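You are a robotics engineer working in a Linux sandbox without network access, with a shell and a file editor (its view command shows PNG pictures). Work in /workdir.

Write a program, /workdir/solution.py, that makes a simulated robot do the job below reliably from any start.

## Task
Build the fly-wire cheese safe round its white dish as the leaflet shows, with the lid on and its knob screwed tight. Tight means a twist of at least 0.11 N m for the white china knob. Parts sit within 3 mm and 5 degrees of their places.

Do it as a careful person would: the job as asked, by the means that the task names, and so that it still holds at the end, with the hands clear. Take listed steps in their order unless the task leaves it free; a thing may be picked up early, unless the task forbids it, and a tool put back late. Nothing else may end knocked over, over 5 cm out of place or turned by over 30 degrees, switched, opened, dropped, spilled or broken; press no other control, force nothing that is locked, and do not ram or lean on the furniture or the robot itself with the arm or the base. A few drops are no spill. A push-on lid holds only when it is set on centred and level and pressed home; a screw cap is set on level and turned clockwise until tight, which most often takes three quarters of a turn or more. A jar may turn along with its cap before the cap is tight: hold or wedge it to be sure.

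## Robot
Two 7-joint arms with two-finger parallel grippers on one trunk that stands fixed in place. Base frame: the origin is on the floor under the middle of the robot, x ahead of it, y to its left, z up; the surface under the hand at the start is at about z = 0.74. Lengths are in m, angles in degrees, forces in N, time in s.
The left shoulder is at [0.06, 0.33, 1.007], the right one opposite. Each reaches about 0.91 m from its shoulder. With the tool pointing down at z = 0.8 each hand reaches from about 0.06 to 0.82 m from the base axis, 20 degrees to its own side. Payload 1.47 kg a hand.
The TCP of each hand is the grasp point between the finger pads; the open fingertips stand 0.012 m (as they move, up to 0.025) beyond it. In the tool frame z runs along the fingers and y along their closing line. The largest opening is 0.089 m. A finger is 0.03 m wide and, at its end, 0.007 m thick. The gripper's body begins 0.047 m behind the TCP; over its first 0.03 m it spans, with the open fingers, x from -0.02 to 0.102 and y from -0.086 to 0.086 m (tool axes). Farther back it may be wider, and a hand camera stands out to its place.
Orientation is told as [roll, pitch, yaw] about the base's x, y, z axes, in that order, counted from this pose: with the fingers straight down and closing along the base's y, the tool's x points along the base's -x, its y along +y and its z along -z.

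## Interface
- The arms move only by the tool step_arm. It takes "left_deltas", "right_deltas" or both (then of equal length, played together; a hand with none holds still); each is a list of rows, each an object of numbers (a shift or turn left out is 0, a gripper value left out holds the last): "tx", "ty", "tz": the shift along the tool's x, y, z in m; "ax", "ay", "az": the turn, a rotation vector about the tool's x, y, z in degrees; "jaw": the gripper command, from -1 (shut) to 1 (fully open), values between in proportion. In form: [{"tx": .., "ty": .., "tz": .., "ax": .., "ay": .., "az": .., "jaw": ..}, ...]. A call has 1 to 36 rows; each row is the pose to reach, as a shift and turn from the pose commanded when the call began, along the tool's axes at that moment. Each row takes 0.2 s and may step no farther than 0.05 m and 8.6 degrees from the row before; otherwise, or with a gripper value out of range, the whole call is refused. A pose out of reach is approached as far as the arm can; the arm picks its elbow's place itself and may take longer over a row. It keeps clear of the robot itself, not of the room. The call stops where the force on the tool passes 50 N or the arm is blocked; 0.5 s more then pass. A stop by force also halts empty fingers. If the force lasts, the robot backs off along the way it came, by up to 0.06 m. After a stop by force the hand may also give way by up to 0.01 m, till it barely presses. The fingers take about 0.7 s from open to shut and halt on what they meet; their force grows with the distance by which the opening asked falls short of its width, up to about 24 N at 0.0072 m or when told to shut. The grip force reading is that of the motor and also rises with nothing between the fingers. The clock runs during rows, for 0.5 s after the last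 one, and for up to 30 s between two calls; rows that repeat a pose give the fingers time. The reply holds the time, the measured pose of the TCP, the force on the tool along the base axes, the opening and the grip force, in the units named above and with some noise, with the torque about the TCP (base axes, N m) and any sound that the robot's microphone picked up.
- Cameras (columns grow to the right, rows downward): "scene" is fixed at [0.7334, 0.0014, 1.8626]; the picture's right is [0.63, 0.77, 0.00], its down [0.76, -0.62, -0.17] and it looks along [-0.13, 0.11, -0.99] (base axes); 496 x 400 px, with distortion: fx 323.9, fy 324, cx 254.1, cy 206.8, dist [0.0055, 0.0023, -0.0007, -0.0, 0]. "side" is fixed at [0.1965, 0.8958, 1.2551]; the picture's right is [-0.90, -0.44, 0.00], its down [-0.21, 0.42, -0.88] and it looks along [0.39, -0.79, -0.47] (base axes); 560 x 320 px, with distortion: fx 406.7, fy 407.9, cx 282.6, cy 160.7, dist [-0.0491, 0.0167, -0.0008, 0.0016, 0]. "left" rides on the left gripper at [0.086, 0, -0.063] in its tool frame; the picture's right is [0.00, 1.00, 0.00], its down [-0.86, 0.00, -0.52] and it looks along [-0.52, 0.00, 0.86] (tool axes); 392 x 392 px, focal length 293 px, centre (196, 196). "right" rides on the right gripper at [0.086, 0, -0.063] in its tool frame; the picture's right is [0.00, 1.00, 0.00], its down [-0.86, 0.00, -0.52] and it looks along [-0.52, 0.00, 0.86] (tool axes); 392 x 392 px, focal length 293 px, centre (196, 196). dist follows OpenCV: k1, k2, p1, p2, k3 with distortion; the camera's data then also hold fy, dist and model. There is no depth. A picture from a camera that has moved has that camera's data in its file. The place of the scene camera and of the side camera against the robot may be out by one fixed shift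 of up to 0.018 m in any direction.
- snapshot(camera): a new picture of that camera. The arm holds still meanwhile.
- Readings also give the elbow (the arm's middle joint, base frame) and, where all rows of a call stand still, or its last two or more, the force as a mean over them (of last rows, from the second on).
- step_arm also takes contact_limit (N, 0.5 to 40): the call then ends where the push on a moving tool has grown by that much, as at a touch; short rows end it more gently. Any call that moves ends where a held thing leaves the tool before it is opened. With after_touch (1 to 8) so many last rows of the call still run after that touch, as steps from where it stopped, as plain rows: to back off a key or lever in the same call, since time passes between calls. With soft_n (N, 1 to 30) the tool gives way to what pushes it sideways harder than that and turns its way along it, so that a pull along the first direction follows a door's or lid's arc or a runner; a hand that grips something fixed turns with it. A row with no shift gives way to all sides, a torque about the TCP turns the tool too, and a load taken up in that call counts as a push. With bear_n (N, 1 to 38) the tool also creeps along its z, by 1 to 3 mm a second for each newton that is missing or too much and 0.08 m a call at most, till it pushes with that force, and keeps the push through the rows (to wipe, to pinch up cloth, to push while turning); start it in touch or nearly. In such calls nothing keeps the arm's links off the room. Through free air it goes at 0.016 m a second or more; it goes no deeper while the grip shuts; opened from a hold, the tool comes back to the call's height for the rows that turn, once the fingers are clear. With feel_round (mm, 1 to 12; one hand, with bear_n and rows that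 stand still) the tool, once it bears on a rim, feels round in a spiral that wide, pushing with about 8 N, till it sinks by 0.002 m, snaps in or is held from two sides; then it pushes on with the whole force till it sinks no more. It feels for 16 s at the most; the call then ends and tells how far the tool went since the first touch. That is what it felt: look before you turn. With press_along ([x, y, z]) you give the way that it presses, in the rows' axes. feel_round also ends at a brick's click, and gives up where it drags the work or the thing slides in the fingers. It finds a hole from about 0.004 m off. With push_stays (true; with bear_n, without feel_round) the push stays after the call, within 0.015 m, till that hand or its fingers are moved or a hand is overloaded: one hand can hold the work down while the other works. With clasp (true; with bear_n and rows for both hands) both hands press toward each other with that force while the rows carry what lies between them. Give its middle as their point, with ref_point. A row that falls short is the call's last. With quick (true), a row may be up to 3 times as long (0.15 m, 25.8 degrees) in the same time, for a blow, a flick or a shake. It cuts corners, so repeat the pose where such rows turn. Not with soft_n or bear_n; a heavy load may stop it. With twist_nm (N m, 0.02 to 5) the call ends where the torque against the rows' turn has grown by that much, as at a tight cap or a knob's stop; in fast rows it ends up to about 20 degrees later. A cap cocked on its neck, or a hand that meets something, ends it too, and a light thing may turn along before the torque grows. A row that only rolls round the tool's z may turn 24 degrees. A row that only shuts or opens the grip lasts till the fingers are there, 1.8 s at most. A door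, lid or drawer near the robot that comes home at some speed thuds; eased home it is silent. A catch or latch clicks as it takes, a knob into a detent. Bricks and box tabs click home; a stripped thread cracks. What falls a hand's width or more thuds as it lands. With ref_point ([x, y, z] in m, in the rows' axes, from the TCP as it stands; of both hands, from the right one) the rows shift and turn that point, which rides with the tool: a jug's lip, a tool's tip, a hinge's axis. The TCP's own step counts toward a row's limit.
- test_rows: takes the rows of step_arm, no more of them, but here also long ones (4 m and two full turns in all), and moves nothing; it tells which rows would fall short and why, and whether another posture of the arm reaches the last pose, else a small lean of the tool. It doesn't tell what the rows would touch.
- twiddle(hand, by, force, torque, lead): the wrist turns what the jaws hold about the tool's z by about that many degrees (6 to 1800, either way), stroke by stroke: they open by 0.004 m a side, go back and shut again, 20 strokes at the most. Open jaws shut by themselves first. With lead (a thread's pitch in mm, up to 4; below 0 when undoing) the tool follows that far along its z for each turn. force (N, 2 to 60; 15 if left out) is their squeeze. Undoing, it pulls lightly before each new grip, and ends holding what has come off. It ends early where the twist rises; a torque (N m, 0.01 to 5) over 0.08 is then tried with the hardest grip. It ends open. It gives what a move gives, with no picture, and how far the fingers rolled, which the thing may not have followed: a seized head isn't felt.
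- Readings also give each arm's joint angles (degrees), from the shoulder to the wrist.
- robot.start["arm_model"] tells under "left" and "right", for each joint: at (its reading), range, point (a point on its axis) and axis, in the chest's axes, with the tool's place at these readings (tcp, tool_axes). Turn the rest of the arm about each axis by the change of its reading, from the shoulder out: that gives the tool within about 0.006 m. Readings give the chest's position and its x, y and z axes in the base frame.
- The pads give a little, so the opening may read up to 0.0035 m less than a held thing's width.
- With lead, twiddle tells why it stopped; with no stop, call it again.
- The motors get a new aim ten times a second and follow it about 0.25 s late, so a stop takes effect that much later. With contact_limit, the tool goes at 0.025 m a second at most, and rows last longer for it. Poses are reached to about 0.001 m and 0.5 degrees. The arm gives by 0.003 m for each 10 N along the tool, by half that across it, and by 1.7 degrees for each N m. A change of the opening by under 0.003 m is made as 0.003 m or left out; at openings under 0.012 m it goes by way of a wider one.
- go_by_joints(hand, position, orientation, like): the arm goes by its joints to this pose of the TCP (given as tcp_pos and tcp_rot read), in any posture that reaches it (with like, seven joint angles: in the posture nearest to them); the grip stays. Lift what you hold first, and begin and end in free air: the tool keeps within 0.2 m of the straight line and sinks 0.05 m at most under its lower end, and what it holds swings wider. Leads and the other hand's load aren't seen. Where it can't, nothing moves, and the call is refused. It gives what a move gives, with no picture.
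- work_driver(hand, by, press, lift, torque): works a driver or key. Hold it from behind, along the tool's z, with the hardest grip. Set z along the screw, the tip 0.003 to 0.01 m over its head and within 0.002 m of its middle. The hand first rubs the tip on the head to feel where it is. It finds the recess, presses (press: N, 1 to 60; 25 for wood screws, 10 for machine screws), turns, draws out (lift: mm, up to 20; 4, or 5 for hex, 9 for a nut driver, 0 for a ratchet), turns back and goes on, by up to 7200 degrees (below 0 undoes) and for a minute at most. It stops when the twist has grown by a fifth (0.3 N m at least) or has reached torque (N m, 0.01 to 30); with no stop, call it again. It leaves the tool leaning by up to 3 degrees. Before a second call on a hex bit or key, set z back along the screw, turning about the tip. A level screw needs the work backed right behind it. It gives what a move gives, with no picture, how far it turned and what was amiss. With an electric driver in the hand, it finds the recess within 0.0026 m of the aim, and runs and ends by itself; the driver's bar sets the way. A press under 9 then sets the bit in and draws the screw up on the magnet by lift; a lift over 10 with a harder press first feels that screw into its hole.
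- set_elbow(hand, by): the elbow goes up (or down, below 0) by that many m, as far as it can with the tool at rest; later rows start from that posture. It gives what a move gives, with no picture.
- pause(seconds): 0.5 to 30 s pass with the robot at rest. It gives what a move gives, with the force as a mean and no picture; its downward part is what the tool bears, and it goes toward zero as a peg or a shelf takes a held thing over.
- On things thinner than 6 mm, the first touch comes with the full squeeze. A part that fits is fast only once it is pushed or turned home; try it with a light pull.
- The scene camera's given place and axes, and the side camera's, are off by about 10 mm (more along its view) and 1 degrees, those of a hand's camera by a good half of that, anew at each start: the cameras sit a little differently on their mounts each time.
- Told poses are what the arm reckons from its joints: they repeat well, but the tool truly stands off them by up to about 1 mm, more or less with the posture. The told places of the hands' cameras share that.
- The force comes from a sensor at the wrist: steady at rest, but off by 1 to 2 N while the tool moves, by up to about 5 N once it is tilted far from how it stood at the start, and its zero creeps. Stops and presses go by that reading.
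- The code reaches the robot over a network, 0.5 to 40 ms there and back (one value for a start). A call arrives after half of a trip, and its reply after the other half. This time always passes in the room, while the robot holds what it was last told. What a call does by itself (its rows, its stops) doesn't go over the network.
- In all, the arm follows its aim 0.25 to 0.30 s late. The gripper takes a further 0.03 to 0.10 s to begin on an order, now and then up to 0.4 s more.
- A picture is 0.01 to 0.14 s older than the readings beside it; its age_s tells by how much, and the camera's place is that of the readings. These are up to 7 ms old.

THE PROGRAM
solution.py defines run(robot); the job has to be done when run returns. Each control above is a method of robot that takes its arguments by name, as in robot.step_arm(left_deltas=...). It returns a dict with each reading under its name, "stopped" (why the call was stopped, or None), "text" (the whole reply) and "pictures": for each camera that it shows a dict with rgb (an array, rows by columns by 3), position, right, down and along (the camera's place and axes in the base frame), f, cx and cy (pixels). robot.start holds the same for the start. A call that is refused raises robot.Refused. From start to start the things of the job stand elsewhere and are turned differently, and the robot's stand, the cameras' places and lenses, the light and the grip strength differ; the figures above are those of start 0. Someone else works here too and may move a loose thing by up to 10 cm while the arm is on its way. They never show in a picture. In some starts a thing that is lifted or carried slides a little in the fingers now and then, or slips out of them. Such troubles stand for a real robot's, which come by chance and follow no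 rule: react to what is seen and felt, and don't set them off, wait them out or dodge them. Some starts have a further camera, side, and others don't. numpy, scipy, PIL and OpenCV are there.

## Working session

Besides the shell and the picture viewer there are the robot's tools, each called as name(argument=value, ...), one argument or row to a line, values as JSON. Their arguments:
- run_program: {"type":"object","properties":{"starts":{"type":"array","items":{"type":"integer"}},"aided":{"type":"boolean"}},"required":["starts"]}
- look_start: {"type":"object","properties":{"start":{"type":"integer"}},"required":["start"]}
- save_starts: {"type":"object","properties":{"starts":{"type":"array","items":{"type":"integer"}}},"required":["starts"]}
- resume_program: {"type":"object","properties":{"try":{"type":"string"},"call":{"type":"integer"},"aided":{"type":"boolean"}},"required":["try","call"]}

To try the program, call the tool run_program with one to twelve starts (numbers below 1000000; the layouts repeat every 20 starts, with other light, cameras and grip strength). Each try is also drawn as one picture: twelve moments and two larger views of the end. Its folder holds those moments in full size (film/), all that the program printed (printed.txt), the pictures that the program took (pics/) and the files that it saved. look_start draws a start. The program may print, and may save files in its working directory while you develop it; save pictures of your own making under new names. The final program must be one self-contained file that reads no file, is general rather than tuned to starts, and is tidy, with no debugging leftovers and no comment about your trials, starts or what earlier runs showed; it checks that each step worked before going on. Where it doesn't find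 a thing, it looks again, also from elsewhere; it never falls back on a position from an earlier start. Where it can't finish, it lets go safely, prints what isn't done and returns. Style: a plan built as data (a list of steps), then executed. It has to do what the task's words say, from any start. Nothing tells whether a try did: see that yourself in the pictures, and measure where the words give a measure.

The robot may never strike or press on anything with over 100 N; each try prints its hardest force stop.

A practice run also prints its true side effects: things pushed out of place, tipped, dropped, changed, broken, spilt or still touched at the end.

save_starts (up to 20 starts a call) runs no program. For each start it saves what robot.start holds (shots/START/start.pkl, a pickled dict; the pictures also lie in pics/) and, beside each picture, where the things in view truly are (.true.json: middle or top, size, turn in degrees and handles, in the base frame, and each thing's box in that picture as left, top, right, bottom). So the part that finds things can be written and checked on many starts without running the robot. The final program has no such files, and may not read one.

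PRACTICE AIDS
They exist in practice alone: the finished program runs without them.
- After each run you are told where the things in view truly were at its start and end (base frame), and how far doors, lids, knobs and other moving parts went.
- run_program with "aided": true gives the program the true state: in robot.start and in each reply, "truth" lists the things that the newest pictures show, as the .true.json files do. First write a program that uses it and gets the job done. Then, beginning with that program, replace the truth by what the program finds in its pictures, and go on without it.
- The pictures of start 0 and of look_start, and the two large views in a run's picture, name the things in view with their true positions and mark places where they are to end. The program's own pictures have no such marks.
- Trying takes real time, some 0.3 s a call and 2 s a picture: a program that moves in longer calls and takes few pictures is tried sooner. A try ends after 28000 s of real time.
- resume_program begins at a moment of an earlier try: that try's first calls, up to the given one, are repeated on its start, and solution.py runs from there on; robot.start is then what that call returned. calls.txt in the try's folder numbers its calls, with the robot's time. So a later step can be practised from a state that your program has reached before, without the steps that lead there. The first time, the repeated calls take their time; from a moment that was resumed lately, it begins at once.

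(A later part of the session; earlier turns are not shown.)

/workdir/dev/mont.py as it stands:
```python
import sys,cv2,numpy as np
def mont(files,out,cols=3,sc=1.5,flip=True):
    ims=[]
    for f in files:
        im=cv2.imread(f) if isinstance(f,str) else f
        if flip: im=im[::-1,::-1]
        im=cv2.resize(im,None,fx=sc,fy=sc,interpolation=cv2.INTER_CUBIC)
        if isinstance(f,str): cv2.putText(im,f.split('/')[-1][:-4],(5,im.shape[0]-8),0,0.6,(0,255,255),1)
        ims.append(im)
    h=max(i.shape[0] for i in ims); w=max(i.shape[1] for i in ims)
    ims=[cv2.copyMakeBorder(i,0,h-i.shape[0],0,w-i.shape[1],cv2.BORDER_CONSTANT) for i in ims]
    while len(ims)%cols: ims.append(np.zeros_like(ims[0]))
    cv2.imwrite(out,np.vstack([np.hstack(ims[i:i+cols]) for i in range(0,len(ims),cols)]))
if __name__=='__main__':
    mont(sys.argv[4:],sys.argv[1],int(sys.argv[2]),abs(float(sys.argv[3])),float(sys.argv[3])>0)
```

```bash
cd /workdir/runs/003_start0; cat printed.txt | cut -c1-200 | head -50; python3 -c "
import pickle,glob,os
for f in sorted(glob.glob('*.pkl'),key=lambda f:pickle.load(open(f,'rb'))['time']):
    r=pickle.load(open(f,'rb')); s=list(r['pictures'])[0]
    print(f,r['time'],r[s+'_tcp_pos'],r[s+'_tcp_rot'],r[s+'_joint angles'],r[s+'_elbow'])
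"
```

```text
 angles: [32.6, 16.9, 6.1, 97.3, -2.0, 66.0, -140.7]
right_e
 angles: [26.5, 54.9, 7.1, 41.5, 4.6, 100.8, -148.3]
right_e
 angles: [-25.9, 45.8, 79.0, 95.9, -45.9, 78.0, -175.2]
righ
 angles: [-6.7, 46.5, 58.9, 79.6, -29.4, 76.5, -95.1]
right_
STOP/short None [-0.00483282  0.00432595 -0.00586156]  approached as far as the arm can: row 13 (row 13: joint 7 at its end (1 is at the shoulder); short by 0.002 m and 10.0 degrees)
right joints allow a turn about the tool's z of: [350.0, 0.0]
chest position: [-0.0, -0.0001, 1.007]
chest axes: [[1.0, -0.0001, 0.0], [0.0001, 1.0, 0.0], [0.0, 0.0, 1.0]]
 angles: [3.5, 78.4, 104.6, 58.0, -87.7, 121.9, -175.3]
righ
STOP/short stopped in row 3 (right hand): the arm was blocked (upper arm on something outside); the commanded pose is now the measured one [ 0.0494  0.2132 -0.1329] 0]
the right upper arm leant on something, up to 38 N
chest position: [-0.0, -0.0001, 1.007]
chest axes: [[1.0, 0.0, 0.0], [0.0, 1.0, 0.0], [0.0, 0.0, 1.0]]
stops so far: 1
stopped in row 3 (right hand): the arm was blocked (upper arm on something outside); the commanded pose is now the measured one
STOP/short stopped in row 2 (right hand): the arm was blocked (upper arm on something outside); the commanded pose is now the measured one [ 0.03506  0.2483  -0.08228] 0]
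the right upper arm leant on something, up to 31 N
chest position: [-0.0, -0.0001, 1.007]
chest axes: [[1.0, 0.0, 0.0], [0.0, 1.0, 0.0], [0.0, 0.0, 1.0]]
stops so far: 2
stopped in row 2 (right hand): the arm was blocked (upper arm on something outside); the commanded pose is now the measured one
STOP/short stopped in row 2 (right hand): the arm was blocked (upper arm on something outside); the commanded pose is now the measured one [-0.03362904  0.24917281 -0.06078596] 52 N
chest position: [-0.0, -0.0001, 1.007]
chest axes: [[1.0, 0.0, 0.0], [0.0, 1.0, 0.0], [0.0, 0.0, 1.0]]
hardest press of base, trunk or arm so far: 31 N
stops so far: 3
stopped in row 2 (right hand): the arm was blocked (upper arm on something outside); the commanded pose is now the measured one
STOP/short stopped in row 2 (right hand): the arm was blocked (upper arm on something outside); the commanded pose is now the measured one [-0.01677624  0.24534173 -0.05681625] 55 N
chest position: [-0.0, -0.0001, 1.007]
chest axes: [[1.0, 0.0, 0.0], [0.0, 1.0, 0.0], [0.0, 0.0, 1.0]]
hardest press of base, trunk or arm so far: 31 N
stops so far: 4
stopped in row 2 (right hand): the arm was blocked (upper arm on something outside); the commanded pose is now the measured one
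STOP/short stopped in row 3 (right hand): the arm was blocked (upper arm on something outside); the commanded pose is now the measured one [-0.25658  0.1624  -0.05966] 33 N
chest position: [-0.0, -0.0001, 1.007]
chest axes: [[1.0, 0.0, 0.0], [0.0, 1.0, 0.0], [0.0, 0.0, 1.0]]
hardest press of base, trunk or arm so far: 31 N
stops so far: 5
stopped in row 3 (right hand): the arm was blocked (upper arm on something outside); the commanded pose is now the measured one
STOP/short stopped in row 2 (right hand): the arm was blocked (upper arm on something outside); the commanded pose is now the measured one [-0.26079534  0.18894008 -0.02079911] 39 N
chest position: [-0.0, -0.0001, 1.007]
chest axes: [[1.0, 0.0, 0.0], [0.0, 1.0, 0.0], [0.0, 0.0, 1.0]]
hardest press of base, trunk or arm so far: 36 N
stops so far: 6
stopped in row 2 (right hand): the arm was blocked (upper arm on something outside); the commanded pose is now the measured oneTraceback (most recent call last):
  File "<string>", line 3, in <module>
    for f in sorted(glob.glob('*.pkl'),key=lambda f:pickle.load(open(f,'rb'))['time']):
             ~~~~~~^^^^^^^^^^^^^^^^^^^^^^^^^^^^^^^^^^^^^^^^^^^^^^^^^^^^^^^^^^^^^^^^^^^
  File "<string>", line 3, in <lambda>
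    for f in sorted(glob.glob('*.pkl'),key=lambda f:pickle.load(open(f,'rb'))['time']):
                                                    ~~~~~~~~~~~~~~~~~~~~~~~~~^^^^^^^^
KeyError: 'time'
```

View /workdir/runs/003_start0/film.png

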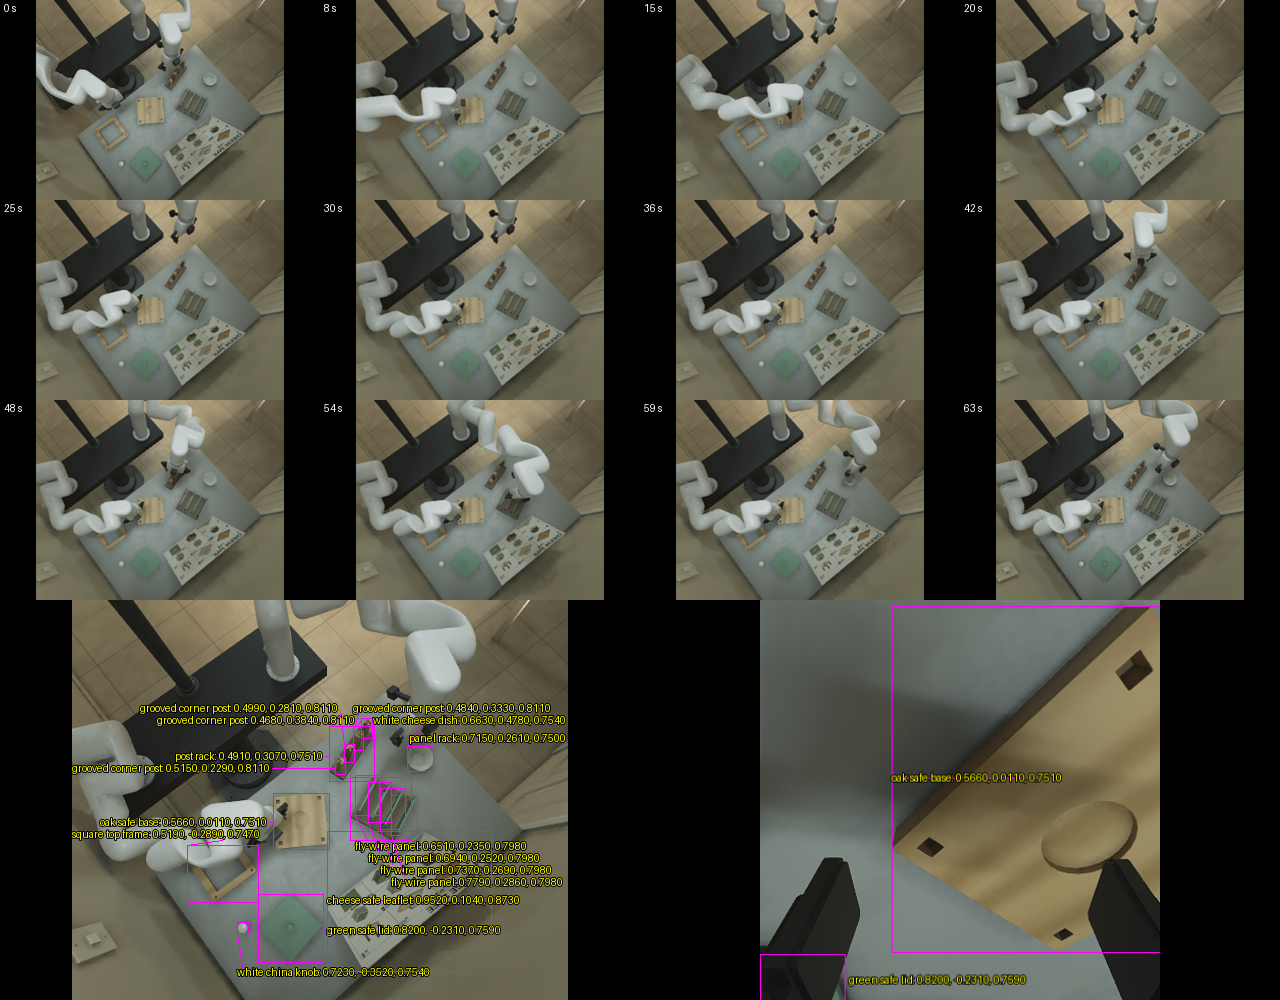

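```bash
cd /workdir/runs/003_start0; python3 ../../dev/mont.py /workdir/pics/a.png 3 1.5 base0.png base1.png posts0.png post0.png post1.png post2.png panels0.png panels2.png dish1.png; python3 -c "
import pickle
r=pickle.load(open('base0.pkl','rb')); print(r.keys(), r['text']); print({k:v for k,v in r['pictures']['right'].items() if k!='rgb'})"
```

```text
dict_keys(['stopped', 'text', 'taken', 'truth', 'pictures']) taken
{'position': array([0.4112, 0.0117, 1.019 ]), 'right': array([ 1.3e-03,  1.0e+00, -2.0e-04]), 'down': array([ 0.8559, -0.0011,  0.5171]), 'along': array([ 0.5171, -0.0009, -0.8559]), 'f': 293.3, 'cx': 196.0, 'cy': 196.0, 'age_s': 0.045}
```

View /workdir/pics/a.png

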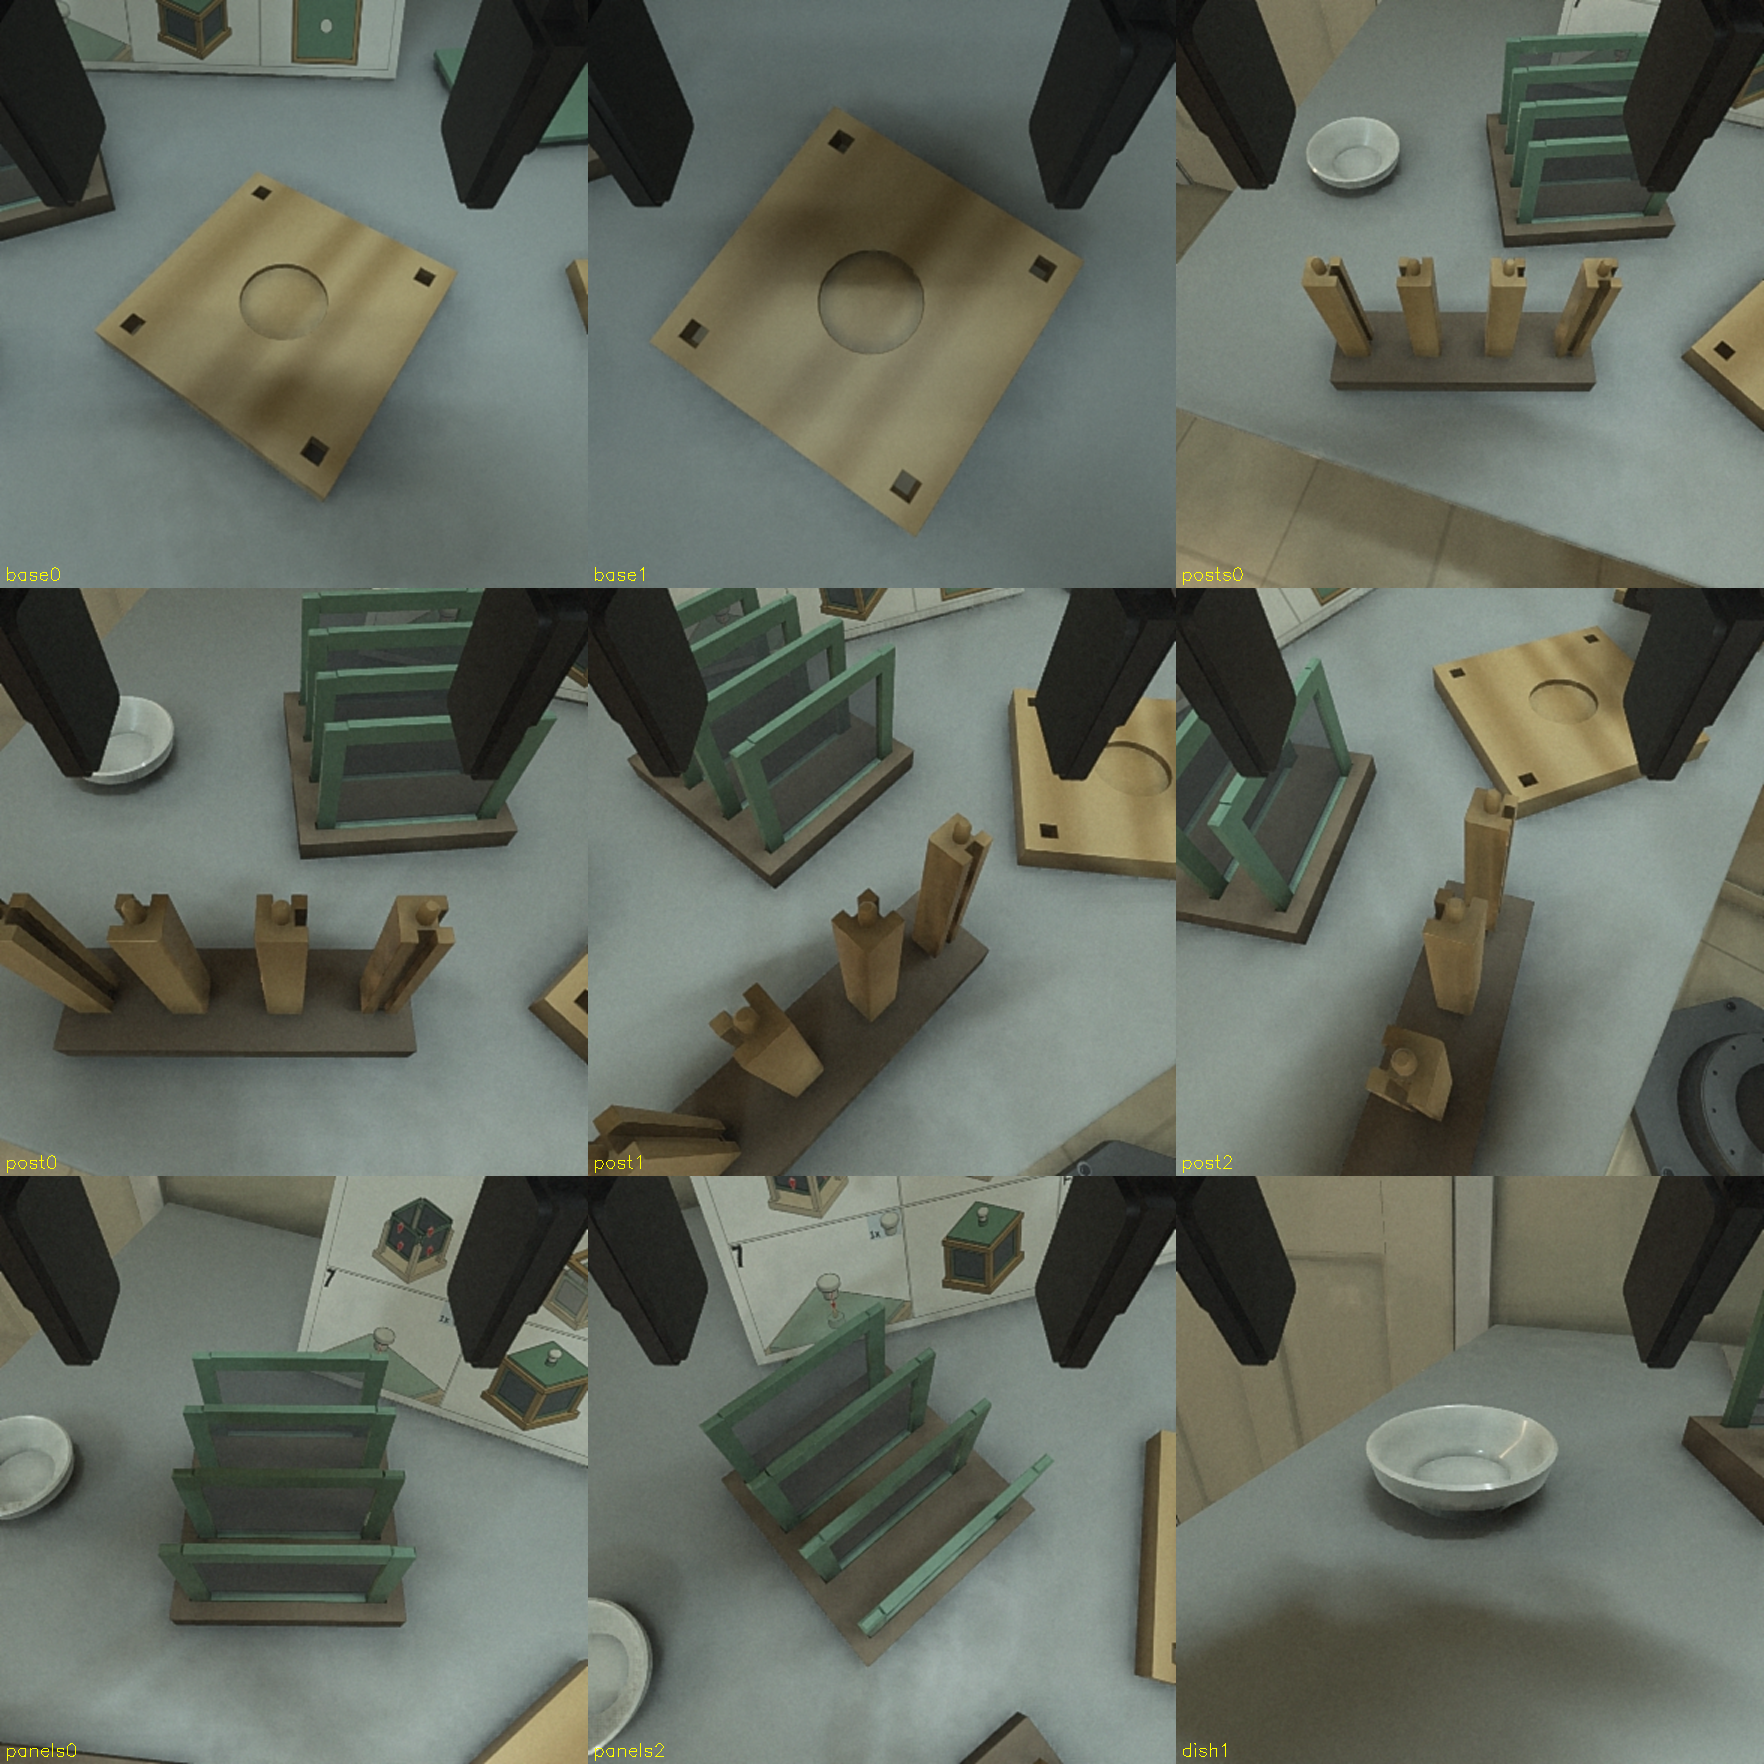

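```bash
cd /workdir; cat > dev/t_kin.py <<'E'
import pickle,numpy as np
from scipy.spatial.transform import Rotation as Rot
np.set_printoptions(precision=4,suppress=True,linewidth=160)
for s in (0,1,7):
  st=pickle.load(open(f'shots/{s}/start.pkl','rb'))
  for side in('left','right'):
    m=st['arm_model'][side]
    P=np.array(m['point']);A=np.array(m['axis']);tcp=np.array(m['tcp']);T=np.array(m['tool_axes']).T
    for j in range(7):
        R=Rot.from_rotvec(A[j]/np.linalg.norm(A[j])*np.radians(-m['at'][j])).as_matrix(); c=P[j].copy()
        P[j:]=(P[j:]-c)@R.T+c; A[j:]=A[j:]@R.T; tcp=R@(tcp-c)+c; T=R@T
    if s==0: print(side,np.hstack([P,A]),tcp,T,sep='\n')
    else: print(side,tcp, m['range'])
for s in range(20):
  st=pickle.load(open(f'shots/{s}/start.pkl','rb'))
  print(s,[(c,p['f'],p['cx'],p['cy'],'dist' in p) for c,p in st['pictures'].items() if c in('left','right')],st['left_joint angles'],st['right_joint angles'],st['right_elbow'], st['left_tcp_rot'],st['right_tcp_rot'])
E
python3 dev/t_kin.py
```

```text
left
[[ 0.06    0.33    0.      0.      0.     -1.    ]
 [ 0.06    0.33    0.      0.      1.     -0.    ]
 [ 0.06    0.33    0.2931 -0.0001 -0.     -1.    ]
 [ 0.1126  0.33    0.293   0.0001  1.     -0.0001]
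 [ 0.0352  0.3301  0.6355 -0.     -0.0001 -1.    ]
 [ 0.0352  0.3301  0.6355  0.0002  1.     -0.0001]
 [-0.0408  0.33    0.7325 -0.0001 -0.     -1.    ]]
[-0.0408  0.33    0.8823]
[[-1.     -0.0002  0.0001]
 [ 0.0002 -1.      0.    ]
 [ 0.0001  0.      1.    ]]
right
[[ 0.06   -0.33    0.      0.      0.      1.    ]
 [ 0.06   -0.33    0.      0.      1.      0.    ]
 [ 0.06   -0.33    0.293   0.      0.      1.    ]
 [ 0.1125 -0.33    0.293  -0.0001  1.     -0.    ]
 [ 0.035  -0.33    0.6355  0.0002  0.      1.    ]
 [ 0.035  -0.33    0.6355 -0.0001  0.9999 -0.    ]
 [-0.0409 -0.33    0.7326  0.0001  0.      1.    ]]
[-0.0409 -0.33    0.8824]
[[-1.      0.0001  0.0001]
 [-0.0001 -1.      0.    ]
 [ 0.0001  0.      1.    ]]
left [-0.041   0.3301  0.8822] [[-175.0, 175.0], [-116.0, 118.0], [-175.0, 175.0], [-3.0, 181.0], [-175.0, 175.0], [-95.0, 178.0], [-175.0, 175.0]]
right [-0.0411 -0.33    0.8823] [[-175.0, 175.0], [-116.0, 118.0], [-175.0, 175.0], [-3.0, 181.0], [-175.0, 175.0], [-95.0, 178.0], [-175.0, 175.0]]
left [-0.0411  0.3299  0.8822] [[-175.0, 175.0], [-116.0, 118.0], [-175.0, 175.0], [-3.0, 181.0], [-175.0, 175.0], [-95.0, 178.0], [-175.0, 175.0]]
right [-0.041  -0.3299  0.8823] [[-175.0, 175.0], [-116.0, 118.0], [-175.0, 175.0], [-3.0, 181.0], [-175.0, 175.0], [-95.0, 178.0], [-175.0, 175.0]]
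0 [('right', 293.3, 196.0, 196.0, False), ('left', 293.3, 196.0, 196.0, False)] [85.5, -32.7, -63.6, 123.9, -30.3, 74.3, -145.0] [27.9, -4.9, 1.4, 119.7, 0.1, 65.3, -150.7] [0.083, -0.3162, 1.3027] [0.0, -0.1, 0.0] [0.0, 0.0, 0.0]
1 [('right', 293.3, 196.0, 196.0, False), ('left', 293.3, 196.0, 196.0, False)] [33.1, -15.0, -23.3, 120.8, -6.1, 73.1, -167.6] [45.4, -14.5, -7.1, 116.6, -1.9, 77.7, -141.0] [0.0488, -0.351, 1.3041] [0.0, 0.0, 0.0] [0.0, -0.1, 0.0]
2 [('right', 293.3, 196.0, 196.0, False), ('left', 293.3, 196.0, 196.0, False)] [39.2, -16.5, -14.5, 118.7, -4.2, 77.4, -153.7] [83.2, -21.3, -52.0, 124.5, -17.8, 69.9, -140.6] [0.0919, -0.4112, 1.2922] [0.0, 0.0, 0.1] [0.0, 0.0, 0.0]
3 [('right', 293.3, 196.0, 196.0, False), ('left', 293.3, 196.0, 196.0, False)] [83.7, -37.8, -47.9, 121.3, -27.2, 86.5, -135.7] [29.9, -5.8, -0.4, 115.0, 0.0, 70.7, -150.1] [0.0803, -0.3191, 1.3038] [0.0, -0.1, 0.1] [0.1, 0.0, -0.4]
4 [('right', 293.3, 196.0, 196.0, False), ('left', 293.3, 196.0, 196.0, False)] [60.7, -20.7, -21.8, 119.4, -7.7, 80.0, -138.4] [-80.3, 29.7, 100.1, 106.9, -29.7, 80.2, -153.2] [0.1341, -0.4569, 1.2661] [0.0, 0.0, 0.1] [0.0, -0.1, 0.0]
5 [('right', 293.3, 196.0, 196.0, False), ('left', 293.3, 196.0, 196.0, False)] [82.9, -42.1, -46.2, 121.8, -29.0, 90.0, -135.0] [30.5, -3.7, 0.3, 114.4, 0.0, 69.3, -149.2] [0.0891, -0.3131, 1.303] [-0.1, -0.2, 0.0] [0.0, 0.0, 0.0]
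6 [('right', 293.3, 196.0, 196.0, False), ('left', 293.3, 196.0, 196.0, False)] [52.6, -25.7, -27.2, 118.2, -11.5, 85.1, -151.2] [59.4, -25.5, -21.6, 120.1, -9.2, 83.9, -139.3] [0.035, -0.4099, 1.2921] [0.0, 0.0, 0.1] [0.0, 0.0, 0.0]
7 [('right', 293.3, 196.0, 196.0, False), ('left', 293.3, 196.0, 196.0, False)] [-53.3, -15.3, 8.1, 122.4, 2.3, 72.7, 133.8] [82.4, -24.7, -50.3, 122.5, -19.5, 74.8, -139.8] [0.088, -0.4269, 1.287] [0.0, -0.1, 0.1] [0.0, 0.0, 0.0]
8 [('right', 293.3, 196.0, 196.0, False), ('left', 293.3, 196.0, 196.0, False)] [58.7, -30.0, -21.8, 122.0, -10.8, 86.2, -139.7] [54.1, -10.2, -25.0, 118.3, -4.5, 70.9, -149.0] [0.075, -0.3469, 1.3041] [0.0, -0.1, 0.0] [0.0, 0.0, 0.0]
9 [('right', 293.3, 196.0, 196.0, False), ('left', 293.3, 196.0, 196.0, False)] [39.3, -13.6, -13.9, 123.5, -3.5, 69.7, -153.0] [85.3, -24.5, -51.0, 117.9, -19.3, 78.6, -139.1] [0.0929, -0.425, 1.2871] [0.0, -0.1, 0.0] [0.0, -0.1, 0.0]
10 [('right', 293.3, 196.0, 196.0, False), ('left', 293.3, 196.0, 196.0, False)] [103.2, -31.3, -74.1, 116.4, -31.0, 75.4, -139.7] [85.7, -22.0, -50.4, 113.0, -17.0, 81.8, -140.1] [0.095, -0.4121, 1.2911] [0.0, 0.0, 0.1] [0.0, -0.1, 0.0]
11 [('right', 293.3, 196.0, 196.0, False), ('left', 293.3, 196.0, 196.0, False)] [95.8, -56.4, -59.1, 119.4, -45.8, 95.8, -132.9] [25.8, 3.1, 10.2, 104.9, -0.5, 72.1, -143.8] [0.1171, -0.2921, 1.297] [-0.1, 0.1, 0.1] [0.0, 0.0, 0.0]
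12 [('right', 293.3, 196.0, 196.0, False), ('left', 293.3, 196.0, 196.0, False)] [38.5, -19.9, -15.7, 124.1, -5.4, 75.2, -154.9] [77.7, -36.2, -45.0, 123.2, -24.8, 84.6, -138.7] [0.0659, -0.4769, 1.2651] [0.0, 0.0, 0.0] [0.0, -0.1, 0.0]
13 [('right', 293.3, 196.0, 196.0, False), ('left', 293.3, 196.0, 196.0, False)] [-60.3, 45.2, 99.5, 109.0, -44.9, 83.2, -130.2] [-55.0, 20.6, 74.4, 104.5, -21.0, 70.9, -154.5] [0.1682, -0.396, 1.2761] [0.1, 0.0, 0.0] [0.1, 0.0, 0.0]
14 [('right', 293.3, 196.0, 196.0, False), ('left', 293.3, 196.0, 196.0, False)] [-59.5, -23.4, 46.6, 116.0, 17.2, 80.9, 161.8] [28.6, 0.4, 5.2, 107.8, 0.0, 71.9, -146.1] [0.1051, -0.2999, 1.2998] [-0.1, -0.1, 0.0] [0.0, 0.0, 0.0]
15 [('right', 293.3, 196.0, 196.0, False), ('left', 293.3, 196.0, 196.0, False)] [71.6, -44.3, -39.0, 123.3, -26.2, 93.6, -140.2] [29.7, 1.1, 4.7, 108.2, -0.1, 70.7, -145.7] [0.108, -0.2981, 1.2991] [0.1, 0.0, 0.1] [0.0, 0.0, 0.1]
16 [('right', 293.3, 196.0, 196.0, False), ('left', 293.3, 196.0, 196.0, False)] [82.1, -32.4, -49.6, 125.0, -24.6, 78.5, -137.5] [43.7, -16.9, -6.8, 117.7, -2.0, 79.2, -142.4] [0.0387, -0.3589, 1.3019] [0.1, 0.0, -0.1] [0.0, 0.0, 0.0]
17 [('right', 293.3, 196.0, 196.0, False), ('left', 293.3, 196.0, 196.0, False)] [38.9, -17.5, -14.5, 118.4, -4.4, 78.6, -154.2] [-59.9, 37.8, 83.7, 95.2, -37.9, 82.0, -151.7] [0.198, -0.4632, 1.2351] [0.0, 0.0, 0.0] [0.0, 0.0, 0.0]
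18 [('right', 293.3, 196.0, 196.0, False), ('left', 293.3, 196.0, 196.0, False)] [98.0, -47.5, -65.1, 119.3, -42.2, 86.5, -134.3] [-29.7, 18.4, 52.6, 99.2, -15.5, 70.0, -153.2] [0.1879, -0.355, 1.2749] [0.0, -0.1, 0.1] [0.0, -0.1, 0.0]
19 [('right', 293.3, 196.0, 196.0, False), ('left', 293.3, 196.0, 196.0, False)] [-25.4, -12.6, 8.5, 114.8, 1.8, 77.7, 162.4] [17.8, 4.1, 14.0, 99.6, -1.0, 76.4, -148.1] [0.1239, -0.2961, 1.2959] [0.1, 0.1, -0.1] [0.0, 0.0, 0.0]
```

```bash
cd /workdir; cat > dev/explib.py <<'E'
import numpy as np, cv2, pickle, time
from scipy.spatial.transform import Rotation as Rot
np.set_printoptions(precision=4,suppress=True,linewidth=160)
R0=np.diag([-1.,1.,-1.])
def rpy(r,p,y): return Rot.from_euler('xyz',[r,p,y],degrees=True).as_matrix()@R0
def torpy(R): return Rot.from_matrix(R@R0).as_euler('xyz',degrees=True)
def Rz(a): a=np.radians(a); c,s=np.cos(a),np.sin(a); return np.array([[c,-s,0],[s,c,0],[0,0,1.]])
def Ry(a): a=np.radians(a); c,s=np.cos(a),np.sin(a); return np.array([[c,0,s],[0,1,0],[-s,0,c]])
def SH(side): return np.array([0.06,0.33 if side=='left' else -0.33,1.007])
def fk(side,q):
    s=-1 if side=='left' else 1
    R=Rz(s*q[0])@Ry(q[1]); p=SH(side)+R@[0,0,.293]; R=R@Rz(s*q[2]); e=p+R@[.0525,0,0]; R=R@Ry(q[3])
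    w=e+R@[-.0775,0,.3425]; R=R@Rz(s*q[4])@Ry(q[5]); f=w+R@[-.076,0,.097]; R=R@Rz(s*q[6])
    return f+R@[0,0,.15],R@np.diag([-1.,-1,1]),e,w
def ik(side,p,R):
    s=-1 if side=='left' else 1
    S=SH(side); z=R[:,2]; o=np.array(p)-0.247*z-S
    a=np.array([o[0],o[1],0.]); a/=np.linalg.norm(a)
    l1=np.hypot(.293,.0525); l2=np.hypot(.0775,.3425)
    for i in range(12):
        u=a-(a@z)*z; u/=np.linalg.norm(u); w=o-0.076*u
        az=np.arctan2(w[1],w[0]); r=np.hypot(w[0],w[1]); d=np.linalg.norm(w); dd=min(d,l1+l2-1e-6)
        t=np.arctan2(r,w[2]); t1=t-np.arccos((l1*l1+dd*dd-l2*l2)/(2*l1*dd)); t2=t+np.arccos((l2*l2+dd*dd-l1*l1)/(2*l2*dd))
        q2=t1-np.arctan2(.0525,.293); f=t2+np.arctan2(.0775,.3425)
        a=np.array([np.sin(f)*np.cos(az),np.sin(f)*np.sin(az),np.cos(f)])
    M=Rz(np.degrees(az))@Ry(np.degrees(f)); zl=M.T@z
    q5=np.degrees(np.arctan2(zl[1],zl[0])); q6=np.degrees(np.arccos(zl[2]))
    M=M@Rz(q5)@Ry(q6); x=M.T@(-R[:,0]); q7=np.degrees(np.arctan2(x[1],x[0]))
    return np.array([s*np.degrees(az),np.degrees(q2),0,np.degrees(f-q2),s*q5,q6,s*q7]), l1+l2-d
class Arm:
    def __init__(s,robot,side):
        s.robot=robot; s.side=side; s.take(robot.start); s.sync()
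    def take(s,r):
        s.r=r; s.p=np.array(r[s.side+'_tcp_pos']); s.R=rpy(*r[s.side+'_tcp_rot']); s.q=np.array(r[s.side+'_joint angles'])
        s.F=np.array(r[s.side+'_contact_force']); s.T=np.array(r[s.side+'_wrist_torque']); s.w=r[s.side+'_opening']
    def sync(s): s.cp=s.p.copy(); s.cR=s.R.copy()
    def say(s,tag):
        r=s.r; extra=[l for l in r['text'].split('\n') if not l.startswith(('time','left_','right_','chest','left joints allow','right joints allow','stops so far','hardest'))]
        print(f"{tag} t={r['time']} p={s.p} rot={r[s.side+'_tcp_rot']} F={s.F} T={s.T} w={s.w} g={r[s.side+'_finger_force']}",*extra)
    def rows(s,p,R,step=0.04,astep=8.0,jaw=None):
        d=s.cR.T@(np.array(p)-s.cp); rv=Rot.from_matrix(s.cR.T@R).as_rotvec(degrees=True)
        n=int(max(1,np.ceil(np.linalg.norm(d)/step),np.ceil(np.linalg.norm(rv)/astep)))
        out=[]
        for i in range(1,n+1):
            a=d*i/n; b=rv*i/n
            row=dict(tx=a[0],ty=a[1],tz=a[2],ax=b[0],ay=b[1],az=b[2])
            if jaw is not None: row['jaw']=jaw
            out.append({k:float(v) for k,v in row.items()})
        return out
    def go(s,p=None,R=None,step=0.04,astep=8.0,jaw=None,hold=0,**kw):
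        if R is None: R=s.cR
        if p is None: p=s.cp
        rows=s.rows(p,R,step,astep,jaw); rows+= [rows[-1]]*hold
        r=s.robot.step_arm(**{s.side+'_deltas':rows},**kw); s.take(r)
        if r['stopped'] or np.linalg.norm(s.p-p)>0.004 or 'bear_n' in kw:
            s.say('STOP/short'); s.sync()
            if r['stopped'] and 'blocked' in r['stopped']: raise RuntimeError('blocked')
        else: s.cp=np.array(p,float); s.cR=R
        return r
    def by(s,d,**kw): return s.go(s.cp+np.array(d),**kw)
    def grip(s,w): return s.go(jaw=float(np.clip(w/0.0887*2-1,-1,1)),hold=1)
    def jump(s,p,R):
        q,m=ik(s.side,p,R); t=s.r['time']
        if m<0.002 or abs(q[6])>172: print('NOREACH',q,m); return None
        r=s.robot.go_by_joints(hand=s.side,position=[float(v) for v in p],orientation=[float(v) for v in torpy(R)],like=[float(v) for v in q]); s.take(r)
        s.cp=np.array(p,float); s.cR=R
        if r['stopped']: s.say('JUMPSTOP'); raise RuntimeError('stop')
        if np.abs(s.q-q).max()>3 or np.linalg.norm(s.p-p)>0.001: print('jump',round(r['time']-t,1),s.q,s.q-q,s.p-p)
        return r
    def snap(s,name):
        r=s.robot.snapshot(camera=s.side); pic=r['pictures'][s.side]; r['last']={k:v for k,v in s.r.items() if k!='truth'}
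        cv2.imwrite(name+'.png',pic['rgb'][:,:,::-1]); pickle.dump(r,open(name+'.pkl','wb'))
        return pic
    def view(s,target,dist,yaw=0,pitch=0,roll=0):
        R=rpy(roll,pitch,yaw); along=R@np.array([-0.517,0,0.856]); cam=np.array(target)-along*dist
        return cam-R@np.array([0.086,0,-0.063]),R
def thing(robot,name):
    return [t for t in robot.start['truth'] if name in t['name']]
E
cat dev/explib.py > solution.py; cat >> solution.py <<'E'
def run(robot):
    L=Arm(robot,'left'); R=Arm(robot,'right')
    print(fk('left',L.q)[0],L.p,fk('right',R.q)[0],R.p)
    def shots(A,name,f,lst):
        for i,(y,p,d) in enumerate(lst):
            P,M=A.view(f,d,yaw=y,pitch=p)
            if A.cp[2]<0.93: A.go([A.cp[0],A.cp[1],0.93])
            t=A.r['time']
            if A.jump([P[0],P[1],max(P[2],0.93)],M):
                if P[2]<0.93: A.go(P)
                A.snap(f'{name}{i}'); print(name,i,round(A.r['time']-t,1),A.q)
        if A.cp[2]<0.93: A.go([A.cp[0],A.cp[1],0.93])
    L.jump([0.25,0.5,1.05],rpy(0,0,180)); L.say('j')
    b=np.array([0.499,-0.056,0.762])
    shots(R,'base',b,[(0,10,0.26),(-60,15,0.26),(-120,15,0.26),(-180,15,0.26),(-240,15,0.26),(-300,15,0.26),(-57,-15,0.24)])
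    shots(R,'frame',np.array([0.52,-0.262,0.754]),[(-30,15,0.25),(-120,0,0.25),(-200,20,0.25),(-45,-15,0.22)])
    shots(R,'lid',np.array([0.723,-0.242,0.76]),[(-17,0,0.25),(-60,10,0.24),(-17,-35,0.21),(-17,-25,0.16),(-120,20,0.22)])
    shots(R,'knob',np.array([0.553,-0.441,0.755]),[(-40,0,0.17),(-40,-35,0.14),(-90,15,0.15)])
    R.jump([0.4,-0.3,1.0],rpy(0,0,-90))
    R.go([0.6,-0.1,0.95],rpy(0,0,-170)); print('drift',R.q,R.r['right_elbow'],fk('right',ik('right',R.cp,R.cR)[0])[2])
    R.go([0.6,-0.1,0.95],rpy(0,0,-300)); print('drift',R.q,R.r['right_elbow'],fk('right',ik('right',R.cp,R.cR)[0])[2])
    R.go([0.4,-0.3,1.0],rpy(0,0,-170)); print('drift',R.q,R.r['right_elbow'],fk('right',ik('right',R.cp,R.cR)[0])[2])
    R.go([0.3,-0.33,1.0],rpy(0,0,-90)); print('drift',R.q,R.r['right_elbow'],fk('right',ik('right',R.cp,R.cR)[0])[2])
    shots(L,'lbase',b,[(0,10,0.26),(60,15,0.26),(120,15,0.26),(180,15,0.26),(240,15,0.26),(290,15,0.26)])
    shots(L,'dish',np.array([0.502,0.393,0.755]),[(30,15,0.2),(30,-35,0.2),(120,0,0.18)])
    shots(L,'posts',np.array([0.453,0.173,0.83]),[(3,0,0.26),(50,0,0.26),(130,10,0.26),(183,-10,0.26),(183,20,0.24),(183,-40,0.24)])
    shots(L,'panels',np.array([0.712,0.194,0.82]),[(10,0,0.27),(66,10,0.26),(-24,-20,0.27),(246,10,0.26)])
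E
```

```text
(no output)
```

run_program(
  starts=[3],
  aided=true,
)

```text
start 3: the program ran to its end; ended at 160 s after 136 calls; force stops 0; side effects: none; picture: runs/004_start3/film.png
truly, at the start (base frame, m): oak safe base middle [0.499, -0.056, 0.751], turned -102.0 degrees; grooved corner post middle [0.449, 0.254, 0.811], turned -87.0 degrees; fly-wire panel middle [0.649, 0.222, 0.798], turned -114.0 degrees; grooved corner post middle [0.451, 0.2, 0.811], turned 3.0 degrees; fly-wire panel middle [0.691, 0.203, 0.798], turned -114.0 degrees; grooved corner post middle [0.454, 0.146, 0.811], turned -87.0 degrees; fly-wire panel middle [0.733, 0.185, 0.798], turned -114.0 degrees; grooved corner post middle [0.457, 0.092, 0.811], turned -177.0 degrees; fly-wire panel middle [0.775, 0.166, 0.798], turned -114.0 degrees; white cheese dish middle [0.502, 0.393, 0.754], turned -31.0 degrees; square top frame middle [0.52, -0.262, 0.747], turned -90.0 degrees; green safe lid middle [0.723, -0.242, 0.759], turned 163.0 degrees; white china knob middle [0.553, -0.441, 0.754], turned -10.0 degrees; post rack middle [0.453, 0.173, 0.751], turned -87.0 degrees; panel rack middle [0.712, 0.194, 0.75], turned -114.0 degrees
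truly, at the end (base frame, m): oak safe base middle [0.499, -0.056, 0.751], turned -102.0 degrees; grooved corner post middle [0.449, 0.254, 0.811], turned -87.0 degrees; fly-wire panel middle [0.649, 0.222, 0.798], turned -114.0 degrees; grooved corner post middle [0.451, 0.2, 0.811], turned 3.0 degrees; fly-wire panel middle [0.691, 0.203, 0.798], turned -114.0 degrees; grooved corner post middle [0.454, 0.146, 0.811], turned -87.0 degrees; fly-wire panel middle [0.733, 0.185, 0.798], turned -114.0 degrees; grooved corner post middle [0.457, 0.092, 0.811], turned -177.0 degrees; fly-wire panel middle [0.775, 0.166, 0.798], turned -114.0 degrees; white cheese dish middle [0.502, 0.393, 0.754], turned -31.0 degrees; square top frame middle [0.52, -0.262, 0.747], turned -90.0 degrees; green safe lid middle [0.723, -0.242, 0.759], turned 163.0 degrees; white china knob middle [0.553, -0.441, 0.754], turned -10.0 degrees; panel rack middle [0.712, 0.194, 0.75], turned -114.0 degrees; post rack middle [0.453, 0.173, 0.751], turned -87.0 degrees; cheese safe leaflet middle [0.964, -0.093, 0.873], turned -91.0 degrees
3  3.7    -0.1629 -2.3     0.0677  1.2035] [0.0003 0.0002 0.0003]
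lid 0 2.7 [   6.6   34.3    3.7   78.6   -2.4   67.2 -152.4]
lid 1 2.4 [   5.1   48.4    0.6   55.3    8.7   80.6 -116.3]
lid 2 3.2 [ 16.9  21.2  -6.4 120.3 -62.8  15.3 -93.2]
lid 3 2.5 [  11.    31.    -1.4  106.3  -28.1   22.6 -128.9]
lid 4 3.1 [  0.4  33.6   1.8  87.7  21.   50.  -70.7]
knob 0 3.4 [ -12.9   16.4    0.3  118.9   -0.2   44.8 -152.4]
knob 1 3.3 [-12.3  11.5  -0.3 137.3 -92.4  15.1 -64.4]
knob 2 3.3 [ -21.5   23.2    1.1  112.5   17.7   51.2 -122.4]
drift [14.5 23.8 10.7 88.7 -4.8 67.9 16.1] [0.2179, -0.279, 1.254] [ 0.2114 -0.2655  1.255 ]
drift [ 29.5  23.7  -8.   88.6   3.5  68.1 140.8] [0.2069, -0.255, 1.2542] [ 0.2114 -0.2655  1.255 ]
drift [ 22.9 -27.4 -15.3 136.6  -7.3  70.2   1.4] [-0.0179, -0.3781, 1.2901] [-0.0225 -0.3373  1.2929]
drift [ 36.9 -55.5 -25.6 149.3 -21.   84.  -66.1] [-0.0981, -0.4769, 1.212] [-0.1271 -0.33    1.2385]
jump 97.9 [  39.7   27.1    0.6   85.7    6.4   74.9 -142.2] [-0.3976 -0.1173  0.6     0.3468 -0.2428 -0.3068 -0.1628] [-0.0008 -0.0005 -0.0005]
lbase 0 98.6 [  39.6   27.2    0.6   85.8    6.4   74.7 -141.9]
lbase 1 2.5 [ 35.7  22.6   1.1  95.   16.5  61.7 -91.1]
lbase 2 2.8 [ 40.9  15.3  -0.8 108.5   7.9  42.2 -25.1]
lbase 3 3.0 [ 43.4  17.2   0.6 104.8 -14.1  48.1  52.6]
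lbase 4 2.6 [ 48.1  26.7  -2.4  87.7 -14.2  70.2 111.2]
lbase 5 2.3 [ 44.8  35.6  -1.5  72.1  -5.7  86.  154.4]
jump 6.9 [ -14.9   10.6    4.   108.4    4.4   75.1 -162.3] [-3.8675 -0.1101  4.      0.1967 -0.588  -0.2592  0.5985] [-0.0001  0.0004  0.0003]
dish 0 7.8 [ -11.2   15.2    0.2  113.5    5.4   65.5 -163.7]
dish 1 2.9 [-26.1 -11.6  19.3 159.  -93.6   9.6 -65.3]
dish 2 2.9 [ -7.1   6.3  -0.2 131.    0.   42.7 -67.5]
posts 0 2.4 [  23.1  -18.3    1.6  131.8    0.6   66.3 -152.6]
posts 1 1.7 [  26.5  -11.9    1.6  125.9    0.5   66.2 -102.1]
posts 2 2.1 [ 20.4 -13.1   0.4 128.5   5.9  55.8 -31.9]
posts 3 1.8 [17.  11.4 -0.6 99.5  3.5 78.5 18.6]
posts 4 1.6 [ 26.2 -23.6   0.2 144.2 -14.5  42.8  38.6]
NOREACH [ 11.2218  61.3724   0.      30.8039  11.316  126.4092  17.7608] 0.001528966944024046
panels 0 4.5 [  12.2   29.5    2.1   73.5   -1.1   77.2 -155.5]
panels 1 1.8 [  11.1   46.8   -2.5   45.8   11.3   89.9 -105. ]
jump 5.9 [ 15.2   5.5  -7.2 118.3   9.8  37.3 157.3] [ 7.1631 -0.0135 -7.2     0.0511  0.8678  0.0128 -0.5269] [-0.0003 -0.0004  0.0003]
panels 2 5.9 [ 15.2   5.5  -7.2 118.3   9.8  37.3 157.3]
panels 3 2.2 [ 13.3  42.    0.5  54.9 -10.3  81.2  80.9]
```

```bash
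cd /workdir/runs/004_start3; head -32 printed.txt | cut -c1-220; python3 ../../dev/mont.py /workdir/pics/a.png 4 1.25 frame0.png frame3.png lid0.png lid2.png lid3.png knob0.png knob1.png dish0.png dish1.png posts3.png posts4.png panels1.png
```

```text
[0.4095 0.2158 1.0617] [0.4093 0.2159 1.0619] [ 0.4499 -0.1094  1.0175] [ 0.4497 -0.1096  1.0172]
j t=3.2 p=[0.25   0.5    1.0501] rot=[0.2, 0.1, -179.9] F=[-0.1  0.   0. ] T=[ 0.02 -0.01  0.  ] w=0.0888 g=0.1
base 0 5.0 [  30.    14.4    1.   104.1    5.2   70.1 -151.1]
base 1 2.4 [  29.3   11.9   -2.9  109.4   18.    61.1 -102.8]
jump 1.9 [ 35.    4.   -5.1 122.8  12.1  40.9 -38.2] [ 5.0037  0.1213 -5.1    -0.0527  0.6692  0.1283 -0.3431] [-0.      0.0006 -0.0002]
base 2 2.7 [ 35.    4.1  -5.1 122.8  12.1  40.8 -38.3]
jump 2.3 [ 40.6   4.2  -6.5 122.3 -11.7  41.8  42. ] [ 6.3612  0.027  -6.5     0.0051  0.935   0.0613 -0.817 ] [-0.0003 -0.0004  0.0002]
base 3 3.1 [ 40.5   4.3  -6.4 122.4 -11.7  41.5  41.9]
base 4 2.7 [ 39.   12.3  -2.  108.7 -16.4  61.8 105.1]
base 5 2.4 [ 35.5  20.8  -1.2  94.7  -6.   78.2 156.2]
base 6 7.6 [ 45.2  16.6   0.5 109.1 -17.4  58.7 -67.7]
frame 0 3.1 [   7.    11.3   -2.6  111.     9.6   70.3 -149.5]
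jump 2.7 [ 16.9   6.7  -4.7 115.2   0.6  58.3 -48. ] [ 4.5495  0.2055 -4.7    -0.2032  0.6     0.1977 -0.3505] [-0.      0.0004 -0.0001]
frame 1 3.4 [ 16.8   8.4  -4.5 117.3   0.8  54.5 -48.2]
frame 2 3.3 [ 13.8  -8.2  -2.  141.5 -20.5  31.1  48. ]
jump 3.7 [  24.6   -8.6   -4.1  134.8  -19.    49.2 -102.6] [ 4.2426  0.1149 -4.1    -0.2433 -0.7701  0.4365  0.5547] [-0.0001  0.0001  0.    ]
frame 3 4.6 [ 23.7  -2.   -4.2 139.  -22.3  38.8 -98.5]
jump 1.8 [   6.6   33.6    3.7   76.5   -2.3   69.9 -152.6] [-2.5965  0.0953  3.7    -0.1629 -2.3     0.0677  1.2035] [0.0003 0.0002 0.0003]
lid 0 2.7 [   6.6   34.3    3.7   78.6   -2.4   67.2 -152.4]
lid 1 2.4 [   5.1   48.4    0.6   55.3    8.7   80.6 -116.3]
lid 2 3.2 [ 16.9  21.2  -6.4 120.3 -62.8  15.3 -93.2]
lid 3 2.5 [  11.    31.    -1.4  106.3  -28.1   22.6 -128.9]
lid 4 3.1 [  0.4  33.6   1.8  87.7  21.   50.  -70.7]
knob 0 3.4 [ -12.9   16.4    0.3  118.9   -0.2   44.8 -152.4]
knob 1 3.3 [-12.3  11.5  -0.3 137.3 -92.4  15.1 -64.4]
knob 2 3.3 [ -21.5   23.2    1.1  112.5   17.7   51.2 -122.4]
drift [14.5 23.8 10.7 88.7 -4.8 67.9 16.1] [0.2179, -0.279, 1.254] [ 0.2114 -0.2655  1.255 ]
drift [ 29.5  23.7  -8.   88.6   3.5  68.1 140.8] [0.2069, -0.255, 1.2542] [ 0.2114 -0.2655  1.255 ]
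drift [ 22.9 -27.4 -15.3 136.6  -7.3  70.2   1.4] [-0.0179, -0.3781, 1.2901] [-0.0225 -0.3373  1.2929]
drift [ 36.9 -55.5 -25.6 149.3 -21.   84.  -66.1] [-0.0981, -0.4769, 1.212] [-0.1271 -0.33    1.2385]
jump 97.9 [  39.7   27.1    0.6   85.7    6.4   74.9 -142.2] [-0.3976 -0.1173  0.6     0.3468 -0.2428 -0.3068 -0.1628] [-0.0008 -0.0005 -0.0005]
lbase 0 98.6 [  39.6   27.2    0.6   85.8    6.4   74.7 -141.9]
```

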